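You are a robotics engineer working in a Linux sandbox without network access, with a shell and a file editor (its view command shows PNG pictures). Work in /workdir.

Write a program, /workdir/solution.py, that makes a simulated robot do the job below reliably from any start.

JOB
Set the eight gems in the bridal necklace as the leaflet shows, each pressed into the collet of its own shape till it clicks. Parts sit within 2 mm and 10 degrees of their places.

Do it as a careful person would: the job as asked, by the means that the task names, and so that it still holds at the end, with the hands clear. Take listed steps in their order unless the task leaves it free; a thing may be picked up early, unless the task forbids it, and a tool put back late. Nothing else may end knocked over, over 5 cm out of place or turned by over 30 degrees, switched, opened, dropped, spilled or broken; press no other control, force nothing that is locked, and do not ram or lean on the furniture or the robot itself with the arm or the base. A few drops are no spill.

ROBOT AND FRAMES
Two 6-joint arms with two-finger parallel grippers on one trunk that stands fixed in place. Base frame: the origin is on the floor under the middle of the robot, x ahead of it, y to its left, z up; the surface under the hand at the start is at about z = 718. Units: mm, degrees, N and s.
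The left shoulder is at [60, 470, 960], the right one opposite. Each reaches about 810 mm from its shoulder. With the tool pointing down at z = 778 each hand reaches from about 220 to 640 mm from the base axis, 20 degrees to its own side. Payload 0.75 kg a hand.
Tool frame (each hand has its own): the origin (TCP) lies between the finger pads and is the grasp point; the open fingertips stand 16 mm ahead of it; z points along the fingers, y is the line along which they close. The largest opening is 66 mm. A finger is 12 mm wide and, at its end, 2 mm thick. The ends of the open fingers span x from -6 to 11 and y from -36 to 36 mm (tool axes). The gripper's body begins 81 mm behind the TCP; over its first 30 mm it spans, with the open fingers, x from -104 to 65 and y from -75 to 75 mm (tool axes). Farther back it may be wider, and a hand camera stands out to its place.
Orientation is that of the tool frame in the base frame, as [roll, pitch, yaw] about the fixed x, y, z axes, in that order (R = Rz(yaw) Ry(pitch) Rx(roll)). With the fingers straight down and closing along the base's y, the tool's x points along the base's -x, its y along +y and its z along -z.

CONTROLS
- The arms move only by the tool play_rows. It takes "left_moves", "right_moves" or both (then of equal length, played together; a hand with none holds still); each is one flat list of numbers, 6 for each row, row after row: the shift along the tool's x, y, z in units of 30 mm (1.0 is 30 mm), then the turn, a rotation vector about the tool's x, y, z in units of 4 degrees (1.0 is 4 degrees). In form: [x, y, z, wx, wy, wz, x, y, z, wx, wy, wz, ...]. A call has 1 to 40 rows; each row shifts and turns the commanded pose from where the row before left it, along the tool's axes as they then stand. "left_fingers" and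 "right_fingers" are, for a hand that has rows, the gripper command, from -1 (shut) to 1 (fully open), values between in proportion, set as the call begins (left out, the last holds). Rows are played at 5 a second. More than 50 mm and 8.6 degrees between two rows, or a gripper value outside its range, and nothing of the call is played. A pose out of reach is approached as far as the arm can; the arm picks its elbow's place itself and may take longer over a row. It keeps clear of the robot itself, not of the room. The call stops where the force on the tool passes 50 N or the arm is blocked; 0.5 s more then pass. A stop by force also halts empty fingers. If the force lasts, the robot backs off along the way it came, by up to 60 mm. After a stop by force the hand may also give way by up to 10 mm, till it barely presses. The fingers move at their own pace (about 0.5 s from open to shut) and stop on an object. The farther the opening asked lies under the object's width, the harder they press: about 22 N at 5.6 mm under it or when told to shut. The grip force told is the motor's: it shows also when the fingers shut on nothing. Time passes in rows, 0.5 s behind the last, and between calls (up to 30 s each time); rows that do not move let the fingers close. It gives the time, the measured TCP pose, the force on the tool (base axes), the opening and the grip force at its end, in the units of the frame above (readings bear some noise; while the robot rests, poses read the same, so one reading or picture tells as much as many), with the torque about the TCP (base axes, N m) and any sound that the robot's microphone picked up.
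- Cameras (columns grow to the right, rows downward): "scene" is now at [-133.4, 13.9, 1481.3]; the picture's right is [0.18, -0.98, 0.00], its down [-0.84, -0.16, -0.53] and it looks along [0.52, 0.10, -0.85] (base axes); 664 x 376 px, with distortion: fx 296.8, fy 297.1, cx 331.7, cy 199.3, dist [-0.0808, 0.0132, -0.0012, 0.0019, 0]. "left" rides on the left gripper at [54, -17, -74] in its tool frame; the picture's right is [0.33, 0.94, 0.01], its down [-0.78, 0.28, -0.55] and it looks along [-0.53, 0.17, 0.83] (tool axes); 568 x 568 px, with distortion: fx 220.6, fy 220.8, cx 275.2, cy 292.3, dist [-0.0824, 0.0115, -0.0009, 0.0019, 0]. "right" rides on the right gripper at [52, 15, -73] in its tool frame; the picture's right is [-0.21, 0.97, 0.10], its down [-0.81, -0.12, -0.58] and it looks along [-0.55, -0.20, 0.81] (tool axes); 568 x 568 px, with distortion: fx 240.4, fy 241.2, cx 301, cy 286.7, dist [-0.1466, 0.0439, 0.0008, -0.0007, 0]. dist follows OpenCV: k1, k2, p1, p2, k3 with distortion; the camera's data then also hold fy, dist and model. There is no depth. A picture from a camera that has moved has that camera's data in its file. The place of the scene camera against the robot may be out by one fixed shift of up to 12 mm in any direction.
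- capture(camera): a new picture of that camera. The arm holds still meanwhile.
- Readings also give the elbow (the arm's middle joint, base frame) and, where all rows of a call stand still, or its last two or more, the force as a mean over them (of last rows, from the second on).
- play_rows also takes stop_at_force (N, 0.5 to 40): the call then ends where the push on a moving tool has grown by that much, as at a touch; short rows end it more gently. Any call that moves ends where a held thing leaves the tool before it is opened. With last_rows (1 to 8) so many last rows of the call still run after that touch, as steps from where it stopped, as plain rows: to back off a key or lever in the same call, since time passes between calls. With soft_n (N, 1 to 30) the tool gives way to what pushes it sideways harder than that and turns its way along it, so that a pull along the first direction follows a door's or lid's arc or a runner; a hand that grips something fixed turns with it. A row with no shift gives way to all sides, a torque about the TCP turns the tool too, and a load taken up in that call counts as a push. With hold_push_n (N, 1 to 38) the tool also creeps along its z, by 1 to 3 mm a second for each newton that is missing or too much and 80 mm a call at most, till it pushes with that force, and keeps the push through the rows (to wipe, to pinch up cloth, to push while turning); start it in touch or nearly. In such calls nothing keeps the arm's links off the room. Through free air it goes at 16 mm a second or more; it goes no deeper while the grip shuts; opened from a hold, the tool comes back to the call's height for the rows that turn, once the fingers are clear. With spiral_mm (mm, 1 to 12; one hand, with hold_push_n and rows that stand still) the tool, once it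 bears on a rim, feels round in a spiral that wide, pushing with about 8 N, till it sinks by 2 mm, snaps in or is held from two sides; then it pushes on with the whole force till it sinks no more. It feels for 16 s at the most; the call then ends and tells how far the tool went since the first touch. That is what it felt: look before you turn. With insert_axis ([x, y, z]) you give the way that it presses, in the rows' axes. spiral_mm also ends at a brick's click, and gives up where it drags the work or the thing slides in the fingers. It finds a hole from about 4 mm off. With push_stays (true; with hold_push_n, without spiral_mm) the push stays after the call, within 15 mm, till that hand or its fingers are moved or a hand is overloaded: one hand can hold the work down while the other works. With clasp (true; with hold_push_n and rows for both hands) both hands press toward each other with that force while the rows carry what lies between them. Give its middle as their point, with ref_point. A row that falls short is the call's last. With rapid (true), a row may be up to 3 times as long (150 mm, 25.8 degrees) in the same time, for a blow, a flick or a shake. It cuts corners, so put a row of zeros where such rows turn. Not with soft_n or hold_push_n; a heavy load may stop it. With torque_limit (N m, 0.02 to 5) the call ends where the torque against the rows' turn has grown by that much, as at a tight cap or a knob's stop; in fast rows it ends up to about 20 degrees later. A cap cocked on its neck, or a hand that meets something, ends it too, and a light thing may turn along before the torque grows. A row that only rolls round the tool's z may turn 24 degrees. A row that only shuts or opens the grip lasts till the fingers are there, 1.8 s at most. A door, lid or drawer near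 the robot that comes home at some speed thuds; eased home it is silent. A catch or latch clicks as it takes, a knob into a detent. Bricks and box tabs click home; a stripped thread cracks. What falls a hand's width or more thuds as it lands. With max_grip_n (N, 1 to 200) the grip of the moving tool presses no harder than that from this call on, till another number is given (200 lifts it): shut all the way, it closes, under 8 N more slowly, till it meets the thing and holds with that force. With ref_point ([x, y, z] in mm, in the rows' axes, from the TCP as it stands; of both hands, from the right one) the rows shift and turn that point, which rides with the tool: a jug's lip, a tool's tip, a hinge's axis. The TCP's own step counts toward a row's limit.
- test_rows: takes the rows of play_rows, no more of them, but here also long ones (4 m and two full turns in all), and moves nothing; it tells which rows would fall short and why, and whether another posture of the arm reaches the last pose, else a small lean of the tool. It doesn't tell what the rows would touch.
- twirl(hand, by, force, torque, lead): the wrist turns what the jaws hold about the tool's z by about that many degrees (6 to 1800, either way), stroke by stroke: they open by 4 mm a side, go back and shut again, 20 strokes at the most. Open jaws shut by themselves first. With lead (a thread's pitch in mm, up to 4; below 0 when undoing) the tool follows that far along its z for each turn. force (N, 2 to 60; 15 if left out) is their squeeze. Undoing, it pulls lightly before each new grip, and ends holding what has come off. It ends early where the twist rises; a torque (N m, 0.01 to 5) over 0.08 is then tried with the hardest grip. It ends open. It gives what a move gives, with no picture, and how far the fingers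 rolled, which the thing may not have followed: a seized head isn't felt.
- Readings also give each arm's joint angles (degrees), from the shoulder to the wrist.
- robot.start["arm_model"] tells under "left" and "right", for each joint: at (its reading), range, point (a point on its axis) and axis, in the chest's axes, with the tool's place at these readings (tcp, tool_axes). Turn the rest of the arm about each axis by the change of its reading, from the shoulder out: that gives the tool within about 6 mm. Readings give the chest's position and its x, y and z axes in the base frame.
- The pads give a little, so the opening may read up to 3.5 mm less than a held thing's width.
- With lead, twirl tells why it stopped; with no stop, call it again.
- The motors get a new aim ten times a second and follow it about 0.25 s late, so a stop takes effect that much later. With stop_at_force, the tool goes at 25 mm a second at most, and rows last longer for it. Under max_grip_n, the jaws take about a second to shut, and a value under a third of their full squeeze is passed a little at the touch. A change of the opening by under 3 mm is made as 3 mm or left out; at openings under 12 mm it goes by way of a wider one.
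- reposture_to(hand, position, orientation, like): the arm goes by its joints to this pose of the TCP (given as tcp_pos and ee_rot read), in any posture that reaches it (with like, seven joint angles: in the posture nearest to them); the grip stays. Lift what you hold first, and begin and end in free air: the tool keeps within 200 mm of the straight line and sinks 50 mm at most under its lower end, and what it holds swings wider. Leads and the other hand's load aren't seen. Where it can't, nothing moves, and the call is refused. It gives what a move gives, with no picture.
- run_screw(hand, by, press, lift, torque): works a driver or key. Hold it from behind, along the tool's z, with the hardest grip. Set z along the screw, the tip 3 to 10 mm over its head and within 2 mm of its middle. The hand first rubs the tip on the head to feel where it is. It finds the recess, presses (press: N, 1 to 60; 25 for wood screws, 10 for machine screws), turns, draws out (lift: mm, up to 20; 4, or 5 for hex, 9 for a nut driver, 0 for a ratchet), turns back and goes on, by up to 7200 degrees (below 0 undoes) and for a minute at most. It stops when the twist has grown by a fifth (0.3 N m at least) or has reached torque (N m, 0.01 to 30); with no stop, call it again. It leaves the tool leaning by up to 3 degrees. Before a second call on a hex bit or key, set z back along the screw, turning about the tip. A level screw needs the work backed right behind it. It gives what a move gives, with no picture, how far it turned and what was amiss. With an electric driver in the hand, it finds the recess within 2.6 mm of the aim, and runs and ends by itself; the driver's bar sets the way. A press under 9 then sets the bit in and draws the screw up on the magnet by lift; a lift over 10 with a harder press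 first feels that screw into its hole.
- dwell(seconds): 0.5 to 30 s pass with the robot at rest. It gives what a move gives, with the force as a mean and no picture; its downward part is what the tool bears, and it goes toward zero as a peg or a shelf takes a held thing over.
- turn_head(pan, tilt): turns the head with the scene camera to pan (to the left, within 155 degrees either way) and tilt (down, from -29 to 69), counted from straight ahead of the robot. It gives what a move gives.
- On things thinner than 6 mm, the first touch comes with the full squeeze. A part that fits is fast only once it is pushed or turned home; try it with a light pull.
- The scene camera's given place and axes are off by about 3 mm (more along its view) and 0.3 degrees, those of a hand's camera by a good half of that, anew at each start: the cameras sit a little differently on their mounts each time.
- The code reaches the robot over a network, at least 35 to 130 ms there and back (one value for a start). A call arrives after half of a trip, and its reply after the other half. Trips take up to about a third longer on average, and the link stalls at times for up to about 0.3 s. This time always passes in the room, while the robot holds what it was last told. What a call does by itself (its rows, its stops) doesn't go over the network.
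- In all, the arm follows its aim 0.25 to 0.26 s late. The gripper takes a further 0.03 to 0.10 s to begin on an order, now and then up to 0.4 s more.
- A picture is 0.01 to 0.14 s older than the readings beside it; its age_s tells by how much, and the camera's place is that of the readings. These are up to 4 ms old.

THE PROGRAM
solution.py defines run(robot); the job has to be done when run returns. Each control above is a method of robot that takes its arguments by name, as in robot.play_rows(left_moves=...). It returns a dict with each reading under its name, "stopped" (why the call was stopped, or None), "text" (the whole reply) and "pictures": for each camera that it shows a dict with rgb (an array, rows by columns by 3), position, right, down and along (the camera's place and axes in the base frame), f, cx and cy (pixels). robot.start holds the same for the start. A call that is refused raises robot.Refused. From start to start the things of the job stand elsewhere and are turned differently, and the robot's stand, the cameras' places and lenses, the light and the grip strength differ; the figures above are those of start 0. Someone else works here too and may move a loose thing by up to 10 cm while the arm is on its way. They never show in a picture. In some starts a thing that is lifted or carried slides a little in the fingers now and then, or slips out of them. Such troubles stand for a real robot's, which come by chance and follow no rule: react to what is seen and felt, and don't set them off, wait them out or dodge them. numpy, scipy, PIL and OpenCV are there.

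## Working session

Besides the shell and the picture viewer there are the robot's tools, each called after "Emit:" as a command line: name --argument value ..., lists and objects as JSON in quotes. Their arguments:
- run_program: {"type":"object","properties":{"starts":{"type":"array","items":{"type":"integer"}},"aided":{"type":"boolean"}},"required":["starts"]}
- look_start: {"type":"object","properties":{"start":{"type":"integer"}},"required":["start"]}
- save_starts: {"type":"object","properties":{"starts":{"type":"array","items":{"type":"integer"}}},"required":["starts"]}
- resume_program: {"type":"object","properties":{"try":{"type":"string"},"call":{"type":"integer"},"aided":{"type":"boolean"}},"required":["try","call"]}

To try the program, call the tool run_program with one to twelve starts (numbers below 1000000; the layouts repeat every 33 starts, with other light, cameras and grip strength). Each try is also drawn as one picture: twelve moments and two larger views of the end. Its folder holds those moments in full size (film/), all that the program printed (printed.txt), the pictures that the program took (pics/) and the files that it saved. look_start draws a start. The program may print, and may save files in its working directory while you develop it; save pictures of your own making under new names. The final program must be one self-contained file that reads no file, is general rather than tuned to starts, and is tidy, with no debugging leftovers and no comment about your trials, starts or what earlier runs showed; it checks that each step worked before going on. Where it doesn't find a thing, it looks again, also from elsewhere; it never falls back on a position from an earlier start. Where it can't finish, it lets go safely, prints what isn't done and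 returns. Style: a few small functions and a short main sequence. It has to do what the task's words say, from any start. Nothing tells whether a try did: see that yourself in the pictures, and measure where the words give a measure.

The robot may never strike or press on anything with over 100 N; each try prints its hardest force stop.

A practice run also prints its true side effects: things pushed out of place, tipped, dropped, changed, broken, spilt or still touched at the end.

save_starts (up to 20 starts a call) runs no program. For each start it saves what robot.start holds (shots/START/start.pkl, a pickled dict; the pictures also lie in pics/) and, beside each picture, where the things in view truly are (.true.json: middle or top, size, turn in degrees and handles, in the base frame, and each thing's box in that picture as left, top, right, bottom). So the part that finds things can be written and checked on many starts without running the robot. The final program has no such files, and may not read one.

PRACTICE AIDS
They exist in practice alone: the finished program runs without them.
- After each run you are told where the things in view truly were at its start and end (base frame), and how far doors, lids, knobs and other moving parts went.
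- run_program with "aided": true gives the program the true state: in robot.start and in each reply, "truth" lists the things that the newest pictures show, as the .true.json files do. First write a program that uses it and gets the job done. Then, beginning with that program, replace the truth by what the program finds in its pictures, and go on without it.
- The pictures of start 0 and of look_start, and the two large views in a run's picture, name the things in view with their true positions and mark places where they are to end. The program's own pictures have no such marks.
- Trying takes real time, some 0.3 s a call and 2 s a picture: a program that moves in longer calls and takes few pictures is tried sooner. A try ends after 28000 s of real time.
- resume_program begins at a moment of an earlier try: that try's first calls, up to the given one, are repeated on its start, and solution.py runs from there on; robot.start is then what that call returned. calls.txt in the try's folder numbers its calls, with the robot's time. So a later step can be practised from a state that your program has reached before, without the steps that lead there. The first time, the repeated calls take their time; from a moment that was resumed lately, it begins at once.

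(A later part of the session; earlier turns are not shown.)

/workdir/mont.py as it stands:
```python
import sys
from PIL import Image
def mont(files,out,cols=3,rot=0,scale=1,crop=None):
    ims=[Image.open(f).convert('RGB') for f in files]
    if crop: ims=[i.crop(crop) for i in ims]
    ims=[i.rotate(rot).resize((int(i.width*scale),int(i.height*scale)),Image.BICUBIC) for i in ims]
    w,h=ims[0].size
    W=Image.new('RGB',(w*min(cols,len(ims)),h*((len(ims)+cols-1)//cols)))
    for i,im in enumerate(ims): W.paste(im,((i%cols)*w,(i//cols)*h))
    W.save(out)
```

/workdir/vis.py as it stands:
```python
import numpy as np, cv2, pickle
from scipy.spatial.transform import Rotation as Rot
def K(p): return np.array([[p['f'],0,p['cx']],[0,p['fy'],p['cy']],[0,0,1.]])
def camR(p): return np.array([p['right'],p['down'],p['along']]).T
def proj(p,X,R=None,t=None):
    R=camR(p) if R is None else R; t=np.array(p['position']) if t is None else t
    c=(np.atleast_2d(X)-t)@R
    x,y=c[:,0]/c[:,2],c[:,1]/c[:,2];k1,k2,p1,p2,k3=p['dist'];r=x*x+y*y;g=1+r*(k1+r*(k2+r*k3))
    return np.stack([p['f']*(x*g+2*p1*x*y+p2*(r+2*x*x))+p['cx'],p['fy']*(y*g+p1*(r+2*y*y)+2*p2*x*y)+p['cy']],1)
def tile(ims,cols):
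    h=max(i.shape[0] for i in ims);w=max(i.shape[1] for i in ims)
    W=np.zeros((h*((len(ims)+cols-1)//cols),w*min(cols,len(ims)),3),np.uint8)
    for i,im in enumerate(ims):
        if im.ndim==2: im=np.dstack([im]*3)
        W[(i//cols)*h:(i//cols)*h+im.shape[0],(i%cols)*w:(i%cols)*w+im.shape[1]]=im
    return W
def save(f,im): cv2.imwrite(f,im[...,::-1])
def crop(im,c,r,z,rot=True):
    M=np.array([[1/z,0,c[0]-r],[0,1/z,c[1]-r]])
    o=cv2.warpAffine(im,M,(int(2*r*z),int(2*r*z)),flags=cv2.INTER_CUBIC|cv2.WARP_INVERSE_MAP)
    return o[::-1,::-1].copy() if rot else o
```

View /workdir/pics/m1.png

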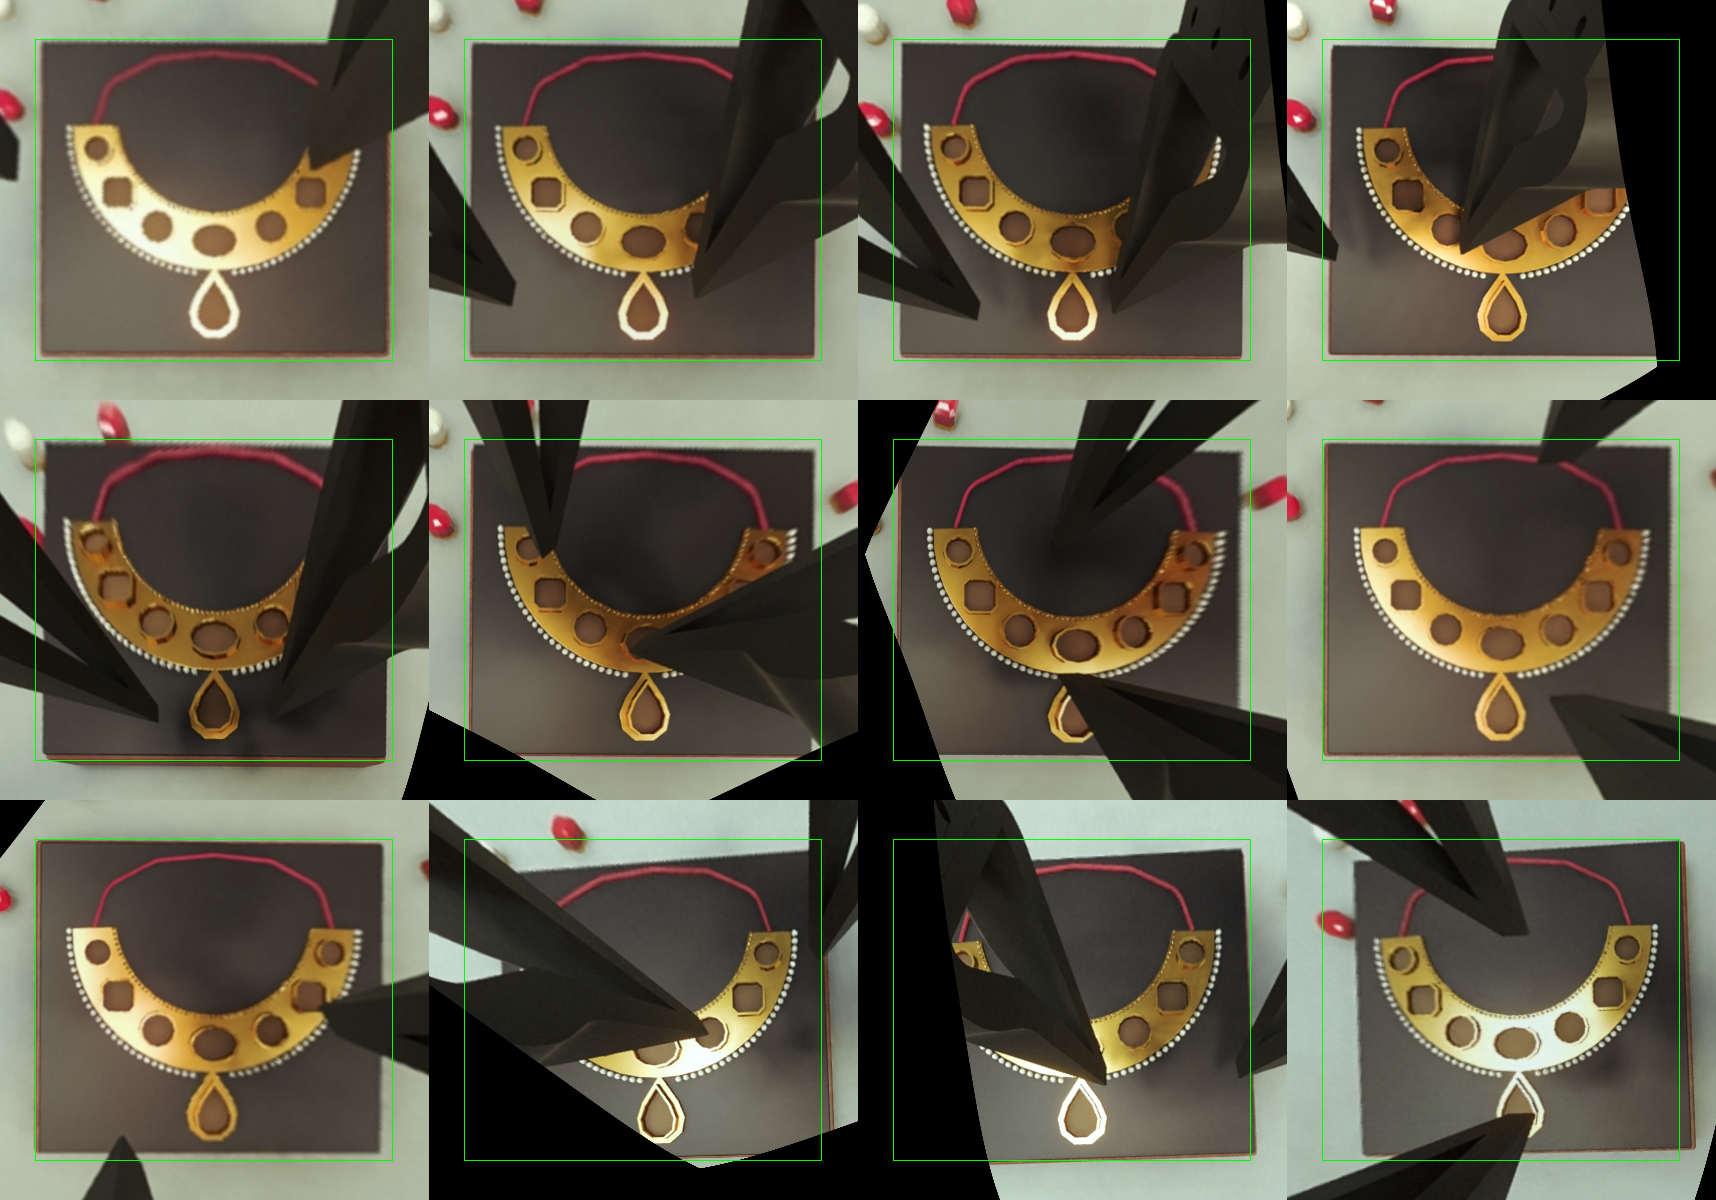

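```bash
cd /workdir; cat > ba0.py <<'E'
from vis import *
from scipy import ndimage as ni
from scipy.optimize import least_squares
from scipy.spatial import cKDTree
L=pickle.load(open('runs/005_start0/log.pkl','rb'))
s=.968
Rb=Rot.from_euler('z',-93,degrees=True).as_matrix();tb=np.array([427,39,746.])
def rect(p,R,t,z=0,res=.25,box=(-130,130,-120,120)):
    xs=np.arange(box[0],box[1],res);ys=np.arange(box[3],box[2],-res)
    X,Y=np.meshgrid(xs,ys);P=np.stack([X,Y,0*X+z],-1).reshape(-1,3)
    uv=proj(p,P,R,t).reshape(*X.shape,2).astype(np.float32)
    return cv2.remap(p['rgb'],uv[...,0],uv[...,1],cv2.INTER_CUBIC),X,Y,uv
def prior(p): return Rb.T@camR(p),Rb.T@(np.array(p['position'])-tb)/s
def blobs(p,R,t):
    im,X,Y,uv=rect(p,R,t)
    w=im.min(2).astype(np.float32)
    d=cv2.GaussianBlur(w,(0,0),4)-cv2.GaussianBlur(w,(0,0),8)
    m=(d==ni.maximum_filter(d,13))&(d>10)&(abs(np.hypot(X,Y-50)-102)<9)&(Y<58)
    return np.c_[X[m],Y[m]],uv[m]
if __name__=='__main__':
    p=L[10][2];R,t=prior(p);b,_=blobs(p,R,t)
    b=b[np.argsort(np.arctan2(b[:,0],50-b[:,1]))]
    print(len(b));print(b.tolist());print(np.linalg.norm(np.diff(b,axis=0),axis=1).round(1))
E
python3 ba0.py
```

```text
63
[[-100.0, 47.5], [-100.0, 42.0], [-99.75, 36.5], [-99.0, 31.25], [-98.0, 25.75], [-96.75, 20.5], [-95.25, 15.0], [-93.5, 10.0], [-91.25, 4.75], [-89.0, -0.25], [-86.25, -5.0], [-83.25, -9.75], [-80.0, -14.25], [-76.5, -18.5], [-72.75, -22.75], [-68.75, -26.75], [-64.75, -30.5], [-60.5, -33.75], [-56.0, -37.0], [-51.0, -40.25], [-46.25, -43.0], [-41.25, -45.5], [-36.0, -47.5], [-30.75, -49.5], [-25.5, -51.0], [-19.75, -52.0], [-14.0, -53.25], [-8.0, -49.25], [-3.0, -43.75], [-0.25, -49.0], [1.0, -44.75], [7.25, -49.5], [8.0, -44.0], [11.25, -42.75], [19.0, -52.5], [19.5, -47.5], [24.75, -51.75], [30.25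, -50.0], [31.25, -44.25], [35.25, -48.5], [40.5, -46.25], [45.5, -44.0], [50.25, -41.25], [55.25, -38.25], [59.5, -35.25], [64.0, -32.0], [68.25, -28.0], [72.25, -24.0], [76.25, -20.0], [79.5, -15.75], [82.75, -11.5], [85.75, -7.0], [88.25, -2.5], [91.0, 2.75], [93.25, 7.5], [95.5, 12.75], [97.0, 17.75], [98.25, 23.25], [99.0, 28.5], [92.5, 33.75], [99.5, 33.75], [99.75, 39.25], [100.75, 45.0]]
[ 5.5  5.5  5.3  5.6  5.4  5.7  5.3  5.7  5.5  5.5  5.6  5.6  5.5  5.7
  5.7  5.5  5.4  5.6  6.   5.5  5.6  5.6  5.6  5.5  5.8  5.9  7.2  7.4
  5.9  4.4  7.9  5.6  3.5 12.5  5.   6.8  5.8  5.8  5.8  5.7  5.5  5.5
  5.8  5.2  5.6  5.8  5.7  5.7  5.4  5.4  5.4  5.1  5.9  5.3  5.7  5.2
  5.6  5.3  8.4  7.   5.5  5.8]
```

```bash
cd /workdir; cat > ba1.py <<'E'
from ba0 import *
k=np.array([i for i in range(59) if not 27<=i<=31]);a=np.radians(180+k*180/58)
M=np.c_[102.5*np.cos(a),50+102.5*np.sin(a),0*a]
def upd(R,t,x):
    D=Rot.from_rotvec(x[:3]).as_matrix();return D@R,D@t+x[3:]
def centroids(p,R,t,M):
    # patch facing the camera
    v=M-t;v/=np.linalg.norm(v,axis=1)[:,None]
    e1=np.cross(v,[0,1,0.01]);e1/=np.linalg.norm(e1,axis=1)[:,None];e2=np.cross(v,e1)
    g=np.arange(-6,6.01,.25);A,B=np.meshgrid(g,g)
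    out=[];w=p['rgb'][...,2].astype(np.float32)
    for m,a,b in zip(M,e1,e2):
        P=m+A[...,None]*a+B[...,None]*b
        c=(m-t)@R
        uv=proj(p,P.reshape(-1,3),R,t).reshape(*A.shape,2).astype(np.float32)
        if c[2]<0 or np.hypot(c[0],c[1])/c[2]>1.9 or uv.min()<0 or uv.max()>567: out.append([np.nan]*3);continue
        q=cv2.remap(w,uv[...,0],uv[...,1],cv2.INTER_CUBIC);q=np.sqrt(np.maximum(q,0))*16
        d=cv2.GaussianBlur(q,(0,0),4.5)-cv2.GaussianBlur(q,(0,0),7)
        dd=np.where(np.hypot(A,B)<2.7,d,-99);i,j=np.unravel_index(dd.argmax(),d.shape)
        if d[i,j]<8 or np.hypot(A,B)[i,j]>2.4: out.append([np.nan]*3);continue
        di=.5*(d[i-1,j]-d[i+1,j])/(d[i-1,j]-2*d[i,j]+d[i+1,j]);dj=.5*(d[i,j-1]-d[i,j+1])/(d[i,j-1]-2*d[i,j]+d[i,j+1])
        out.append([*proj(p,m+(g[j]+.25*dj)*a+(g[i]+.25*di)*b,R,t)[0],d[i,j]])
    return np.array(out)
if __name__=='__main__':
    poses={};obs={}
    for i in list(range(1,14))+[34,35,36]:
        p=L[i][2];R,t=prior(p)
        if i>30: R,t=upd(R,t,np.r_[0,0,np.radians(-2.6),-10,1,1])
        else: R,t=upd(R,t,np.r_[0,0,np.radians(.4),0,1,2])
        b,uv=blobs(p,R,t);tr=cKDTree(b);best=[]
        for th in np.radians(np.arange(-1.5,1.6,.5)):
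          for sc in (.98,1,1.02):
            for dx in np.arange(-4,4.1,1):
                for dy in np.arange(-4,4.1,1):
                    Q=sc*M[:,:2]@np.array([[np.cos(th),np.sin(th)],[-np.sin(th),np.cos(th)]])+[dx,dy]
                    d,j=tr.query(Q);best.append((np.exp(-d*d/3).sum(),d,j))
        _,d,j=max(best,key=lambda v:v[0]);ok=d<2;o=uv[j]
        for it in range(4):
            r=least_squares(lambda x:(proj(p,M[ok],*upd(R,t,x))-o[ok,:2]).ravel(),np.zeros(6),loss='cauchy',f_scale=.5)
            R,t=upd(R,t,r.x);o=centroids(p,R,t,M);ok=np.isfinite(o[:,0])
        e=np.linalg.norm(proj(p,M,R,t)-o[:,:2],axis=1);ok&=e<1.2
        R0,t0=prior(p)
        print(i,ok.sum(),np.median(e[ok]).round(2),np.degrees(Rot.from_matrix(R@R0.T).as_rotvec()).round(2),(t-t0).round(1),''.join('x' if v else '.' for v in ok))
        poses[i]=(R,t);obs[i]=(o,ok)
    ids=list(poses)
    def model(y):
        a=np.radians(270+(k-29)*y[0]);return np.c_[102.5*np.cos(a),50+y[1]*np.sin(a),0*a]
    def f(x):
        Mm=model(x[:2]);return np.concatenate([(proj(L[i][2],Mm[obs[i][1]],*upd(*poses[i],x[2+6*n:8+6*n]))-obs[i][0][obs[i][1],:2]).ravel() for n,i in enumerate(ids)])
    r=least_squares(f,np.r_[180/58,102.5,np.zeros(6*len(ids))],loss='cauchy',f_scale=.3,x_scale='jac')
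    print(r.x[:2],np.median(abs(r.fun)))
    for n,i in enumerate(ids):
        poses[i]=R,t=upd(*poses[i],r.x[2+6*n:8+6*n]);R0,t0=prior(L[i][2]);print(i,np.degrees(Rot.from_matrix(R@R0.T).as_rotvec()).round(2),(t-t0).round(1))
    pickle.dump((poses,obs),open('poses0.pkl','wb'))
E
python3 ba1.py
```

```text
1 30 0.24 [ 1.84  0.29 -0.45] [-1.5 -6.4 -5.6] xxxxxxxxxxxxxxxxxxxxxxxxxxxxxx........................
2 30 0.24 [ 0.9   0.48 -0.37] [-1.2 -1.7 -4.2] xxxxxxxxxxxxxxxxxxxxxxxxxxxxxx........................
3 28 0.27 [ 0.86 -0.27 -0.2 ] [-3.6 -0.2 -3. ] xxxxxxxxxxxxxxxxxxxxxxxxxxxx..........................
4 33 0.7 [ 0.81 -0.43 -0.72] [-3.7 -0.2 -0.3] ...xxxxxxxxxxxxxxxxxxxx.xxxxxxxxxxxxx.................
5 23 0.21 [-1.74 -0.89  1.76] [1.3 4.2 0.1] ...................xxxxxxxxxxxxxxxxxxxxxxx............
6 24 0.49 [-0.51  0.92  0.06] [-1.7  3.1 -2.6] xx.x.x.xx..x..x.xxxxxxxxxxxxxxxx......................
7 24 0.29 [0.06 1.23 0.07] [ 0.1  1.3 -0.4] .xxxxxxxxxxxxxxxxxxxxxxxx.............................
8 30 0.23 [ 1.27 -0.61  0.14] [-3.2 -1.  -1.6] xxxxxxxxxxxxxxxxxxxxxxxxxx........................xxxx
9 31 0.48 [ 0.55 -0.25  1.65] [ 2.1  0.6 -1.9] ......................xxxxxxxxxxxxxxxxx.xxxxxxxxxxxxxx
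10 39 0.76 [ 1.23  0.11 -0.77] [-1.5  0.2  0. ] ...........xxxxxxxxxxxx.xxxxxxxxxxxxxxxxxxxxxxxxxxx...
11 44 0.39 [2.03 0.01 1.88] [  4.2 -10.1  -1.5] ..........xxxxxxxxxxxxxxxxxxxxxxxxxxxxxxxxxxxxxxxxxxxx
12 34 0.4 [ 2.44  0.57 -1.02] [ 1.2 -4.   3.4] .....xxxxxxxxxxxxxxxxxxxxxxxxxxxxxxxxxx...............
13 43 0.31 [ 3.42  1.32 -1.44] [  6.4 -11.7   5.3] ......xxxxxxxxxxxxxxxxxxxxxxxxxxxxxxxxxx....xxxxxxxxx.
34 29 0.6 [-0.83  0.61 -1.1 ] [-5.1  4.2  3.2] ......................xxxxxxxxxxxxxxxxxxxxxxxxxxxxx...
35 33 0.37 [ 0.94  0.53 -4.24] [-8.5 -1.5  0.4] ...............x..xxxxxxxxxxxxxxxxxxxxxxxxxxxxxxxx....
36 39 0.34 [ 1.48  1.88 -0.29] [-2.9 -5.1 -0.8] .xxxxxxxxxxxxxxxxxxxxxxxxxxxxxxxxxxxxxxx..............
[  3.18269182 101.43709825] 0.11611164534375007
1 [ 1.52 -1.07 -1.32] [-7.5 -5.2  1.9]
2 [ 0.5  -0.53 -1.23] [-4.9 -0.5  2.1]
3 [ 0.67 -1.23 -1.13] [-6.5 -0.3  2. ]
4 [ 0.59 -0.48 -1.03] [-4.9  2.1  2.4]
5 [-0.69 -0.43  2.01] [3.  2.9 1.5]
6 [ 0.13 -0.14 -0.91] [-4.6  0.1  0.2]
7 [ 0.35  0.05 -0.89] [-3.7  2.7  1.8]
8 [ 1.13 -1.22 -0.99] [-6.6  0.9  0.7]
9 [0.54 0.01 2.08] [2.8 1.3 0.2]
10 [ 0.54 -0.07 -0.9 ] [-3.6  3.6  1.8]
11 [ 0.54 -0.2   1.92] [ 1.7 -2.5  2.7]
12 [ 0.63  0.23 -1.2 ] [-0.8  3.4  3.3]
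13 [ 0.88  0.21 -1.3 ] [0.6 1.  4.8]
34 [ 0.39  1.24 -0.7 ] [-1.9  3.3  4.3]
35 [ 0.95  0.62 -3.91] [-7.3 -0.4  3.2]
36 [ 0.93  1.5  -0.39] [-1.8 -1.8  4.2]
```

```bash
cd /workdir; sed -i 's/^k=np.array.*/k=np.array([i for i in range(58) if not 27<=i<=30])+.5;a=np.radians(270+(k-29)*3.17)/; s/a=np.radians(270+(k-29)\*y\[0\]);return/a=np.radians(270+(k-29)*y[0]+np.sign(k-29)*y[2]);return/; s/model(x\[:2\])/model(x[:3])/; s/x\[2+6\*n:8+6\*n\]/x[3+6*n:9+6*n]/; s/np.r_\[180\/58,102.5,/np.r_[3.17,102.5,0,/; s/print(r.x\[:2\]/print(r.x[:3]/; s/np.radians(.4),0,1,2/np.radians(-.3),0,1,2/' ba1.py; python3 ba1.py
```

```text
1 31 0.15 [ 2.2  -1.01  0.19] [-3.7 -9.   0.7] xxxxxxxxxxxxxxxxxxxxxxxxxxxxxxx.......................
2 31 0.15 [ 1.1  -0.55  0.27] [-1.5 -3.4  1.2] xxxxxxxxxxxxxxxxxxxxxxxxxxxxxxx.......................
3 35 0.23 [ 0.71 -0.56  0.39] [-1.1 -1.2  0.8] xxxxxxxxxxxxxxxxxxxxxxxxxxxxxx..................xxxxx.
4 41 0.2 [ 0.87 -0.28  0.52] [-1.7 -1.   2.2] xxxxxxxxxxxxxxxxxxxxxxxxxxxxxxxxxxxxxxxxx.............
5 25 0.21 [-0.67 -0.56  0.43] [-1.1  1.4  1.1] .........x........xxxxxxxxxxxxxxxxxxxxxxxx............
6 26 0.33 [ 0.41 -0.29  0.57] [ 0.1 -0.7 -0.3] xx.x.x.xx..x.xx.xxxxxxxxxxxxxxxxx.....................
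7 27 0.21 [0.41 0.39 0.6 ] [-0.5 -0.3  1.9] xxxxxxxxxxxxxxxxxxxxxxxxxxx...........................
8 33 0.18 [0.87 0.04 0.73] [-0.5 -1.6  1. ] xxxxxxxxxxxxxxxxxxxxxxxxxxxxx.....................xxxx
9 35 0.28 [ 0.82 -0.03  0.58] [-0.6 -0.  -0.3] ...................xxxxxxxxxxxxxxxxxxxxxxxxxxxxxxxxxxx
10 53 0.2 [0.8  0.14 0.74] [-0.8 -0.5  2.1] xxxxxxxxxxxxxxxxxxxxxxxxxxx.xxxxxxxxxxxxxxxxxxxxxxxxxx
11 54 0.17 [1.51 0.41 0.41] [ 2.  -5.3  3.5] xxxxxxxxxxxxxxxxxxxxxxxxxxxxxxxxxxxxxxxxxxxxxxxxxxxxxx
12 42 0.2 [0.94 0.65 0.24] [ 1.  -0.4  4.4] xxxxxxxxxxxxxxxxxxxxxxxxxxxxxxxxxxxxxxxx...........xx.
13 50 0.23 [1.29 0.9  0.21] [ 4.1 -3.8  6.6] xxxxxxxxxxxxxxxxxxxxxxxxxxxxxxxxxxxxxxxxx....xxxxxxxxx
34 21 0.54 [-2.01 -2.76 -1.81] [-13.5   5.    8.5] .....x................xx............xxxxxxxxxxxxxxxxxx
35 38 0.24 [ 1.61  0.63 -5.45] [-10.8  -4.1   2.3] ..............xxxxxxxxxxxx.xxxxxxxxxxxxxxxxxxxxxxxxxx.
36 54 0.32 [ 1.33  1.11 -2.16] [-5.4 -7.   5.1] xxxxxxxxxxxxxxxxxxxxxxxxxxxxxxxxxxxxxxxxxxxxxxxxxxxxxx
[ 3.18671444e+00  1.01432083e+02 -5.98996928e-03] 0.11975170625103715
1 [ 1.53 -1.04  0.23] [-3.8 -5.3  2.2]
2 [ 0.43 -0.47  0.32] [-1.2 -0.2  2.4]
3 [ 0.26 -0.58  0.39] [-1.1  0.8  1.9]
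4 [ 0.48 -0.42  0.52] [-2.2  1.   2.6]
5 [-1.19 -0.58  0.42] [-1.   3.2  2. ]
6 [ 0.18 -0.2   0.64] [0.4 0.5 0.3]
7 [0.18 0.16 0.63] [-1.2  1.2  2. ]
8 [ 0.51 -0.09  0.65] [-1.1  0.1  1.4]
9 [ 0.5  -0.05  0.53] [-0.7  1.4  0.3]
10 [ 0.52 -0.03  0.68] [-1.4  1.2  2. ]
11 [0.86 0.09 0.36] [ 0.5 -1.7  3.6]
12 [0.83 0.31 0.32] [-0.   0.8  3.8]
13 [0.92 0.46 0.25] [ 2.1 -1.3  5.7]
34 [-1.81 -2.69 -1.76] [-13.    5.3   8.4]
35 [ 1.23  0.71 -5.45] [-10.4  -2.3   3.1]
36 [ 0.91  1.34 -2.12] [-4.4 -4.6  5.1]
```

```bash
cd /workdir; cat > r2.py <<'E'
from ba0 import *
poses,obs=pickle.load(open('poses0.pkl','rb'))
ims=[]
for i,box in ((4,(-128,22,-118,62)),(12,(-128,22,-62,118))):
    im,X,Y,_=rect(L[i][2],*poses[i],z=0,res=1/6,box=box)
    for x in range(-120,21,10):
        for y in range(-110,120,10):
            u,v=int((x-box[0])*6),int((box[3]-y)*6)
            cv2.drawMarker(im,(u,v),(0,255,255),0,5)
            if x==20: cv2.putText(im,str(y),(u-35,v),0,.4,(0,255,255))
            if y==0: cv2.putText(im,str(x),(u,v-5),0,.4,(0,255,255))
    ims.append(im)
save('pics/m1.png',tile(ims,2))
E
python3 r2.py
```

```text
(no output)
```

View /workdir/pics/m1.png

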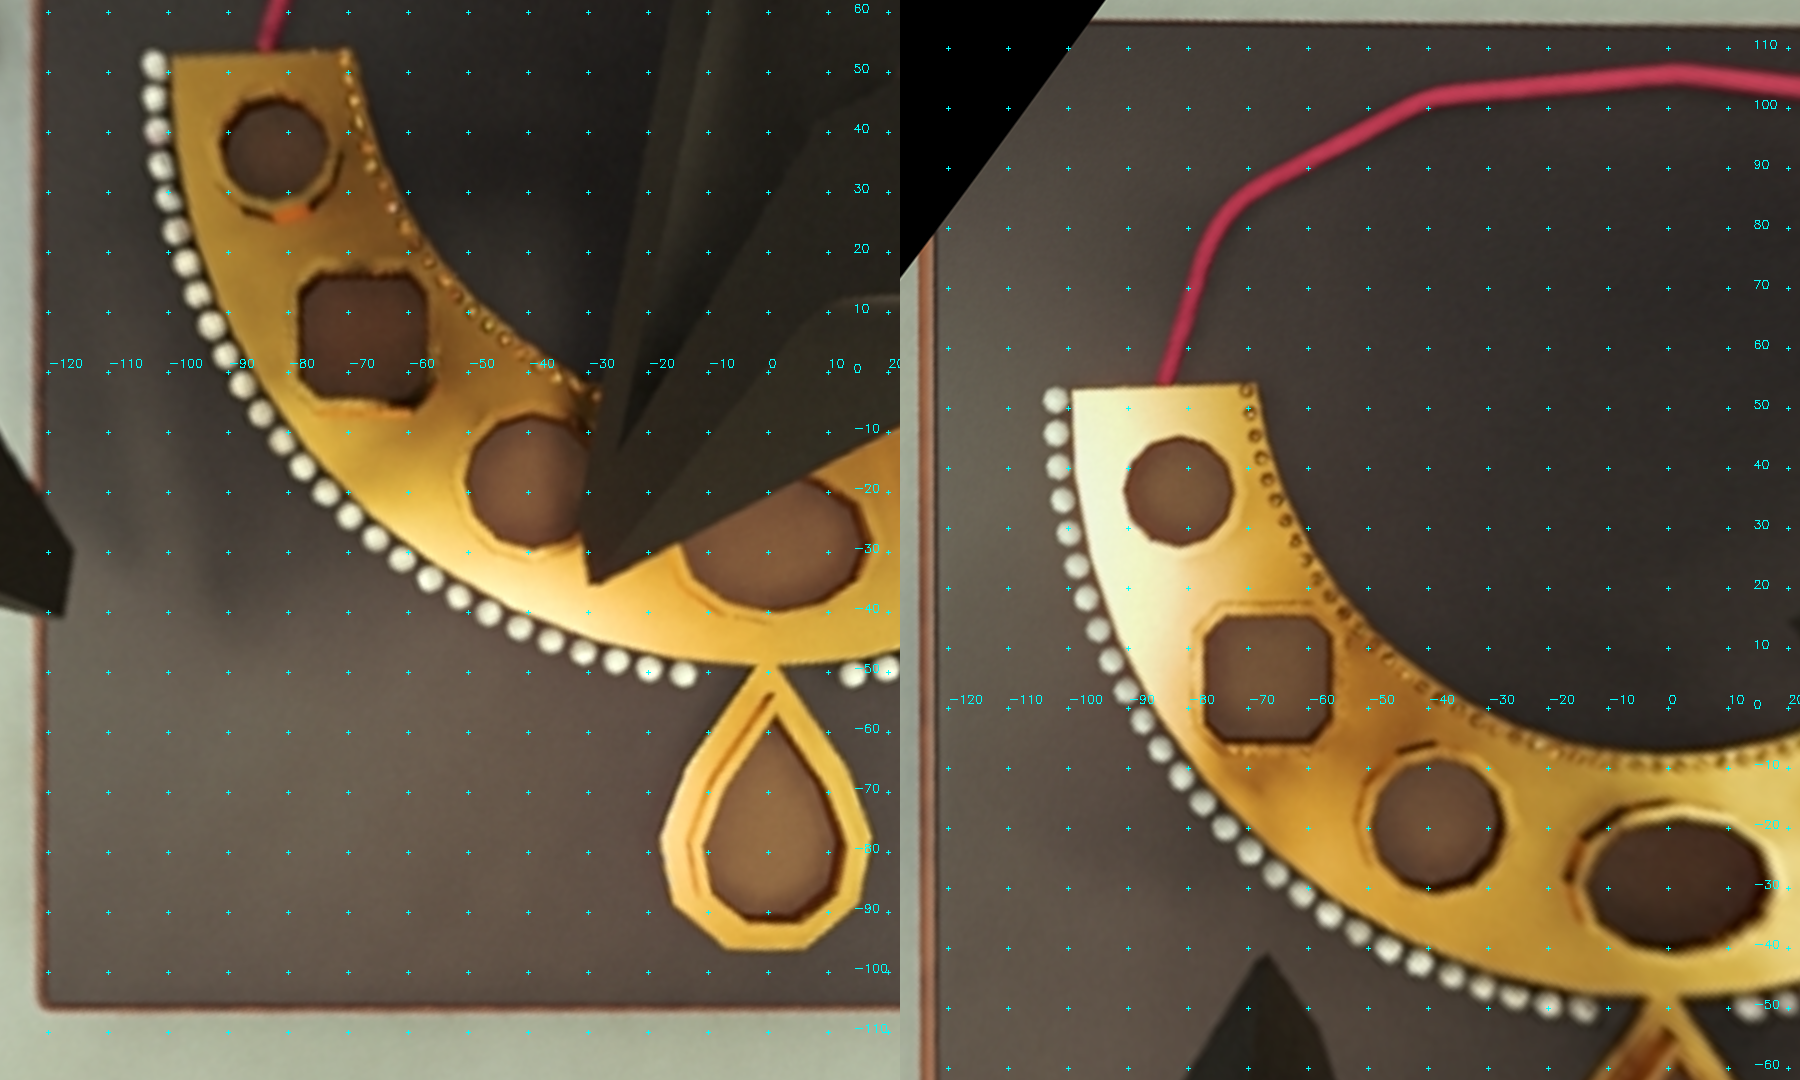

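```bash
cd /workdir; cat > ba2.py <<'E'
from ba1 import *
poses,obs=pickle.load(open('poses0.pkl','rb'));del poses[34]
poses={i:(R,t+[0,-3.5,28.5]) for i,(R,t) in poses.items()}
par=dict(pcy=46.5,prx=102.5,pry=101.43,pitch=3.1867,pz=28.5,ocy=46.5,orx=99.3,ory=98.4,plz=28.5,icy=58.5,ir=69.2,e0=49.5,e1=50.5,
 d0=-50.5,d1x=13.5,d1y=-69.5,d2x=18,d2y=-81.5,d3x=15.8,d3y=-92.5,d4x=6.5,d4y=-99.8,
 h0=-61,h1x=8.7,h1y=-73.5,h2x=12,h2y=-82.5,h3x=10.3,h3y=-90,h4x=4.3,h4y=-95,
 sx=82,sy=33,sr=9.3,qx=67.5,qy=1.5,qa=10.7,qb=6.7,rx=39,ry=-22.5,rr=11.4,oy=-32.5,oa=15.7,ob=11.6,
 wz=24,vz=26.5,vx=123,vy=110.5,z0=0.,sph=0.,rph=0.)
import sys,os
if os.path.exists('par.pkl') and len(sys.argv)>1: p2,poses=pickle.load(open('par.pkl','rb'));par.update(p2)
def seg(A,B,n,m=.15):
    A,B=np.array(A,float),np.array(B,float);f=np.linspace(m,1-m,n) if n>1 else np.array([.5])
    T=(B-A)/np.linalg.norm(B-A);return np.c_[A+f[:,None]*(B-A),np.tile(T,(n,1))]
def poly(V,z,n,m=.25): return np.concatenate([seg([*V[i],z],[*V[(i+1)%len(V)],z],n,m) for i in range(len(V))])
def arc(c,rx,ry,a,z,sg):
    a=np.radians(a);T=np.c_[-rx*np.sin(a),ry*np.cos(a),0*a]*sg;T/=np.linalg.norm(T,axis=1)[:,None]
    return np.c_[rx*np.cos(a),c+ry*np.sin(a),0*a+z,T]
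def ngon(a,b,ph): t=np.radians(np.arange(12)*30+ph);return np.c_[a*np.cos(t),b*np.sin(t)]
def drop(q,c):
    l=[(-q[f'{c}{i}x'],q[f'{c}{i}y']) for i in(1,2,3,4)];return np.array([(0,q[c+'0'])]+l+[(-x,y) for x,y in l[::-1]])
def holes(q):
    a,b=q['qa'],q['qb'];S=np.array([(a,b),(b,a),(-b,a),(-a,b),(-a,-b),(-b,-a),(b,-a),(a,-b)])
    H=[drop(q,'h'),ngon(q['oa'],q['ob'],0)+[0,q['oy']]]
    for g in(-1,1): H+=[S+[g*q['qx'],q['qy']],ngon(q['sr'],q['sr'],q['sph'])+[g*q['sx'],q['sy']],ngon(q['rr'],q['rr'],q['rph'])+[g*q['rx'],q['ry']]]
    return H
def build(q):
    # bright side is to the left of the tangent
    E=[arc(q['icy'],q['ir'],q['ir'],np.linspace(190,350,50),q['plz'],-1),arc(q['ocy'],q['orx'],q['ory'],np.linspace(182,358,60),q['plz'],1),
       np.r_[seg([-68.7,q['e1'],q['plz']],[-99.3,q['e0'],q['plz']],8),seg([99.3,q['e0'],q['plz']],[68.7,q['e1'],q['plz']],8),poly(drop(q,'d'),q['plz'],4)],
       np.concatenate([poly(h[::-1],31.5,3) for h in holes(q)])]
    B=lambda x,y:np.array([(x,y),(x,-y),(-x,-y),(-x,y)])
    E+=[poly(B(125,112.5),q['wz'],30,.04),poly(B(q['vx'],q['vy']),q['vz'],30,.04),poly(B(125,112.5),q['z0'],30,.04)]
    kind=np.concatenate([[i]*len(e) for i,e in enumerate(E)]);E=np.concatenate(E)
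    a=np.radians(270+(k-29)*q['pitch']);return E[:,:3],E[:,3:],kind,np.c_[q['prx']*np.cos(a),q['pcy']+q['pry']*np.sin(a),0*a+q['pz']]
def measure(p,R,t,q,rng):
    P,T,kind,M=build(q);N=np.c_[-T[:,1],T[:,0],0*T[:,0]]
    sl=((t-P)*N).sum(1)/(t[2]-P[:,2])
    c=(P-t)@R;ok=(c[:,2]>0)&(np.hypot(c[:,0],c[:,1])<1.7*c[:,2])
    ok&=np.select([kind<=3,kind==4,kind==5,kind==6],[sl>-.05,(sl<-.05)&(sl>-.5),sl<-1.1,sl>.15])
    uv=proj(p,P,R,t);tt=proj(p,P+.1*T,R,t)-uv;n=np.c_[tt[:,1],-tt[:,0]];n/=np.linalg.norm(n,axis=1)[:,None]
    n*=np.sign(((proj(p,P+.1*N,R,t)-uv)*n).sum(1))[:,None]
    ok&=(uv.min(1)>8)&(uv.max(1)<560)
    o=np.arange(-rng,rng+.01,.25);S=(uv[:,None]+o[:,None]*n[:,None]).astype(np.float32)
    g=cv2.GaussianBlur(p['rgb'][...,1].astype(np.float32),(0,0),.7)
    pr=cv2.remap(g,S[...,0],S[...,1],cv2.INTER_CUBIC);d=ni.gaussian_filter1d(pr,2,axis=1,order=1,mode='nearest')*4
    j=d[:,1:-1].argmax(1)+1;r=np.arange(len(j));a,b,cc=d[r,j-1],d[r,j],d[r,j+1]
    ok&=(b>8)&(b>a)&(b>cc)&(abs(o[j])<rng-.8);off=o[j]+.125*(a-cc)/np.minimum(a-2*b+cc,-1e-6)
    pc=centroids(p,R,t,M)
    return ok,uv+off[:,None]*n,n,pc,np.isfinite(pc[:,0])
if __name__=='__main__':
  ids=list(poses);names=list(par)
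  for rng in (5,3,2.5):
    ms={i:measure(L[i][2],*poses[i],par,rng) for i in ids};x0=np.array([par[n] for n in names]);n0=len(names)
    def f(x):
        P,T,kind,M=build(dict(zip(names,x)));out=[(x[:n0]-x0)*.02]
        for n,i in enumerate(ids):
            ok,uv,nn,pc,pok=ms[i];Rt=upd(*poses[i],x[n0+1+6*n:n0+7+6*n]);p=L[i][2]
            out+=[((proj(p,P[ok],*Rt)-uv[ok])*nn[ok]).sum(1)+x[n0],(proj(p,M[pok],*Rt)-pc[pok,:2]).ravel()]
        return np.concatenate(out)
    r=least_squares(f,np.r_[x0,np.zeros(6*len(ids)+1)],loss='cauchy',f_scale=.35,x_scale='jac',max_nfev=25)
    par=dict(zip(names,r.x))
    for n,i in enumerate(ids): poses[i]=upd(*poses[i],r.x[n0+1+6*n:n0+7+6*n])
    print(len(r.fun),np.median(abs(r.fun)),'bias',r.x[n0])
  sd=np.sqrt(np.diag(np.linalg.pinv(r.jac.T@r.jac)))*.2
  print(' '.join(f'{n}={par[n]:.2f}({s:.2f})' for n,s in zip(names,sd)))
  for i in ids:
        R,t=poses[i];R0,t0=prior(L[i][2]);print(i,np.degrees(Rot.from_matrix(R@R0.T).as_rotvec()).round(2),(t-t0-[0,0,28/s]).round(1))
  pickle.dump((par,poses),open('par.pkl','wb'))
E
time python3 ba2.py
```

```text
Traceback (most recent call last):
  File "/workdir/ba2.py", line 53, in <module>
    ms={i:measure(L[i][2],*poses[i],par,rng) for i in ids};x0=np.array([par[n] for n in names]);n0=len(names)
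          ~~~~~~~^^^^^^^^^^^^^^^^^^^^^^^^^^^
  File "/workdir/ba2.py", line 39, in measure
    ok&=np.select([kind<=3,kind==4,kind==5,kind==6],[sl>-.05,(sl<-.05)&(sl>-.5),sl<-1.1,sl>.15])
numpy._core._exceptions._UFuncOutputCastingError: Cannot cast ufunc 'bitwise_and' output from dtype('int64') to dtype('bool') with casting rule 'same_kind'

real	0m0.488s
user	0m0.609s
sys	0m0.057s
```

```bash
cd /workdir; sed -i 's/sl<-1.1,sl>.15\])/sl<-1.1,sl>.15],False)/' ba2.py; export OMP_NUM_THREADS=1; time python3 ba2.py
```

```text
4527 0.17505375799063172 bias -0.070673027795558
4489 0.12691018012854285 bias -0.2202110030535999
4475 0.12624405383655812 bias -0.21957841811891712
pcy=44.47(nan) prx=100.38(nan) pry=98.11(0.00) pitch=3.21(0.00) pz=28.43(0.00) ocy=46.75(nan) orx=97.52(0.00) ory=97.43(nan) plz=27.58(nan) icy=57.02(0.00) ir=68.18(0.00) e0=48.16(0.00) e1=49.30(0.00) d0=-48.97(0.00) d1x=13.09(0.00) d1y=-68.21(nan) d2x=17.38(nan) d2y=-79.65(nan) d3x=15.19(0.00) d3y=-90.47(nan) d4x=6.35(0.00) d4y=-97.84(0.00) h0=-58.30(0.00) h1x=8.34(0.00) h1y=-70.46(0.00) h2x=11.86(0.00) h2y=-80.07(0.00) h3x=11.31(0.00) h3y=-83.25(nan) h4x=-1533.24(0.00) h4y=-2196.91(0.00) sx=80.54(0.00) sy=31.70(0.00) sr=9.00(0.00) qx=66.27(0.00) qy=1.87(0.00) qa=10.54(0.00) qb=6.87(0.00) rx=38.95(0.00) ry=-21.39(0.00) rr=11.29(0.00) oy=-31.12(0.00) oa=15.79(0.00) ob=11.61(0.00) wz=19.21(0.00) vz=25.33(0.00) vx=120.55(0.00) vy=108.66(0.00) z0=1.54(0.00) sph=-0.08(0.00) rph=0.03(0.00)
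1 [ 0.19 -0.66  0.29] [-2.2 -1.9 -0.9]
2 [ 0.05 -0.7   0.37] [-2.  -0.9 -0.8]
3 [-0.06 -0.55  0.4 ] [-1.2 -0.2 -0.8]
4 [ 0.   -0.64  0.56] [-2.  -0.3 -0.3]
5 [-0.16 -0.33  0.41] [-0.9 -0.4 -0.9]
6 [-0.1  -0.2   0.42] [-0.4 -0.2 -1.2]
7 [ 0.07 -0.42  0.54] [-1.3 -1.1 -0.9]
8 [-0.05 -0.34  0.49] [-0.6 -0.6 -1.1]
9 [ 0.   -0.12  0.57] [-0.9  0.2 -1.2]
10 [ 0.08 -0.3   0.56] [-0.3 -0.5 -1. ]
11 [-0.18 -0.45  0.28] [-0.5 -0.3 -1.5]
12 [ 0.02 -0.23  0.47] [-0.1 -1.4 -1.1]
13 [ 0.   -0.53  0.32] [-0.4 -1.8 -1.8]
35 [ 0.95  0.81 -5.37] [-10.7  -3.4   0.3]
36 [ 0.23  1.85 -1.99] [-4.3 -4.9  0.6]/workdir/ba2.py:64: RuntimeWarning: invalid value encountered in sqrt
  sd=np.sqrt(np.diag(np.linalg.pinv(r.jac.T@r.jac)))*.2

real	0m32.084s
user	0m31.648s
sys	0m0.132s
```

```bash
cd /workdir; python3 - <<'E'
s=open('ba2.py').read()
s=s.replace("H=[drop(q,'h'),","H=[offset(drop(q,'d'),-q['hw']),")
s=s.replace("def holes(q):","""def offset(V,d):
    T=np.roll(V,-1,0)-V;T/=np.linalg.norm(T,axis=1)[:,None];N=np.c_[T[:,1],-T[:,0]];Np=np.roll(N,1,0)
    return V+d*(N+Np)/(1+(N*Np).sum(1))[:,None]
def holes(q):""")
s=s.replace("def seg(A","""par={k_:v for k_,v in par.items() if k_[0]!='h' or k_=='hw'};par.setdefault('hw',5.25)
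if 'a0' not in par:
    a=np.radians((k[27:]-29)*par.pop('pitch'));x,y=par['prx']*np.sin(a),par.pop('pcy')-par.pop('pry')*np.cos(a)
    for i in range(27): par[f'a{i}']=np.degrees(np.arctan2(x[i],46.75-y[i]));par[f'b{i}']=np.hypot(x[i],46.75-y[i])
    del par['prx']
def seg(A""")
s=s.replace("a=np.radians(270+(k-29)*q['pitch']);return E[:,:3],E[:,3:],kind,np.c_[q['prx']*np.cos(a),q['pcy']+q['pry']*np.sin(a),0*a+q['pz']]",
"a=np.radians([q[f'a{i}'] for i in range(27)]);b=np.array([q[f'b{i}'] for i in range(27)]);a=np.r_[-a[::-1],a];b=np.r_[b[::-1],b];return E[:,:3],E[:,3:],kind,np.c_[b*np.sin(a),46.75-b*np.cos(a),0*a+q['pz']]")
s=s.replace("(x[:n0]-x0)*.02","(x[:n0]-x0)*.1").replace("(5,3,2.5)","(3,2.5)").replace("({s:.2f})","")
open('ba2.py','w').write(s)
E
export OMP_NUM_THREADS=1; time python3 ba2.py 1 2>/dev/null | head -3
```

```text
4538 0.12151965197655037 bias -0.2169637570292494
4512 0.1215102795481263 bias -0.22025198230718313
pz=28.46 ocy=46.89 orx=97.56 ory=97.54 plz=27.59 icy=57.08 ir=68.20 e0=48.22 e1=49.35 d0=-48.96 d1x=13.09 d1y=-68.10 d2x=17.37 d2y=-79.62 d3x=15.22 d3y=-90.46 d4x=6.32 d4y=-97.84 sx=80.57 sy=31.76 sr=9.00 qx=66.29 qy=1.93 qa=10.55 qb=6.86 rx=38.97 ry=-21.34 rr=11.29 oy=-31.08 oa=15.79 ob=11.61 wz=19.29 vz=25.33 vx=120.64 vy=108.67 z0=2.14 sph=-0.15 rph=0.04 hw=5.28 a0=7.95 b0=100.44 a1=11.23 b1=100.47 a2=14.44 b2=100.50 a3=17.66 b3=100.56 a4=20.83 b4=100.55 a5=24.01 b5=100.65 a6=27.24 b6=100.67 a7=30.42 b7=100.69 a8=33.61 b8=100.67 a9=36.77 b9=100.71 a10=39.94 b10=100.68 a11=43.10 b11=100.75 a12=46.28 b12=100.74 a13=49.45 b13=100.78 a14=52.58 b14=100.77 a15=55.72 b15=100.83 a16=58.87 b16=100.85 a17=62.01 b17=100.83 a18=65.12 b18=100.77 a19=68.24 b19=100.83 a20=71.35 b20=100.83 a21=74.44 b21=100.81 a22=77.57 b22=100.75 a23=80.64 b23=100.73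 a24=83.76 b24=100.69 a25=86.83 b25=100.65 a26=89.99 b26=100.49
real	0m14.654s
user	0m14.466s
sys	0m0.135s
```

```bash
cd /workdir; python3 -c "
from mont import *
mont([f'shots/{s}/pics/000_{c}.png' for s,c in [(3,'left'),(5,'right'),(6,'right'),(8,'left'),(10,'right'),(11,'right'),(15,'left'),(17,'right'),(19,'left'),(23,'right'),(26,'left'),(31,'right')]],'pics/m1.png',4,180,0.85)"
```

```text
(no output)
```

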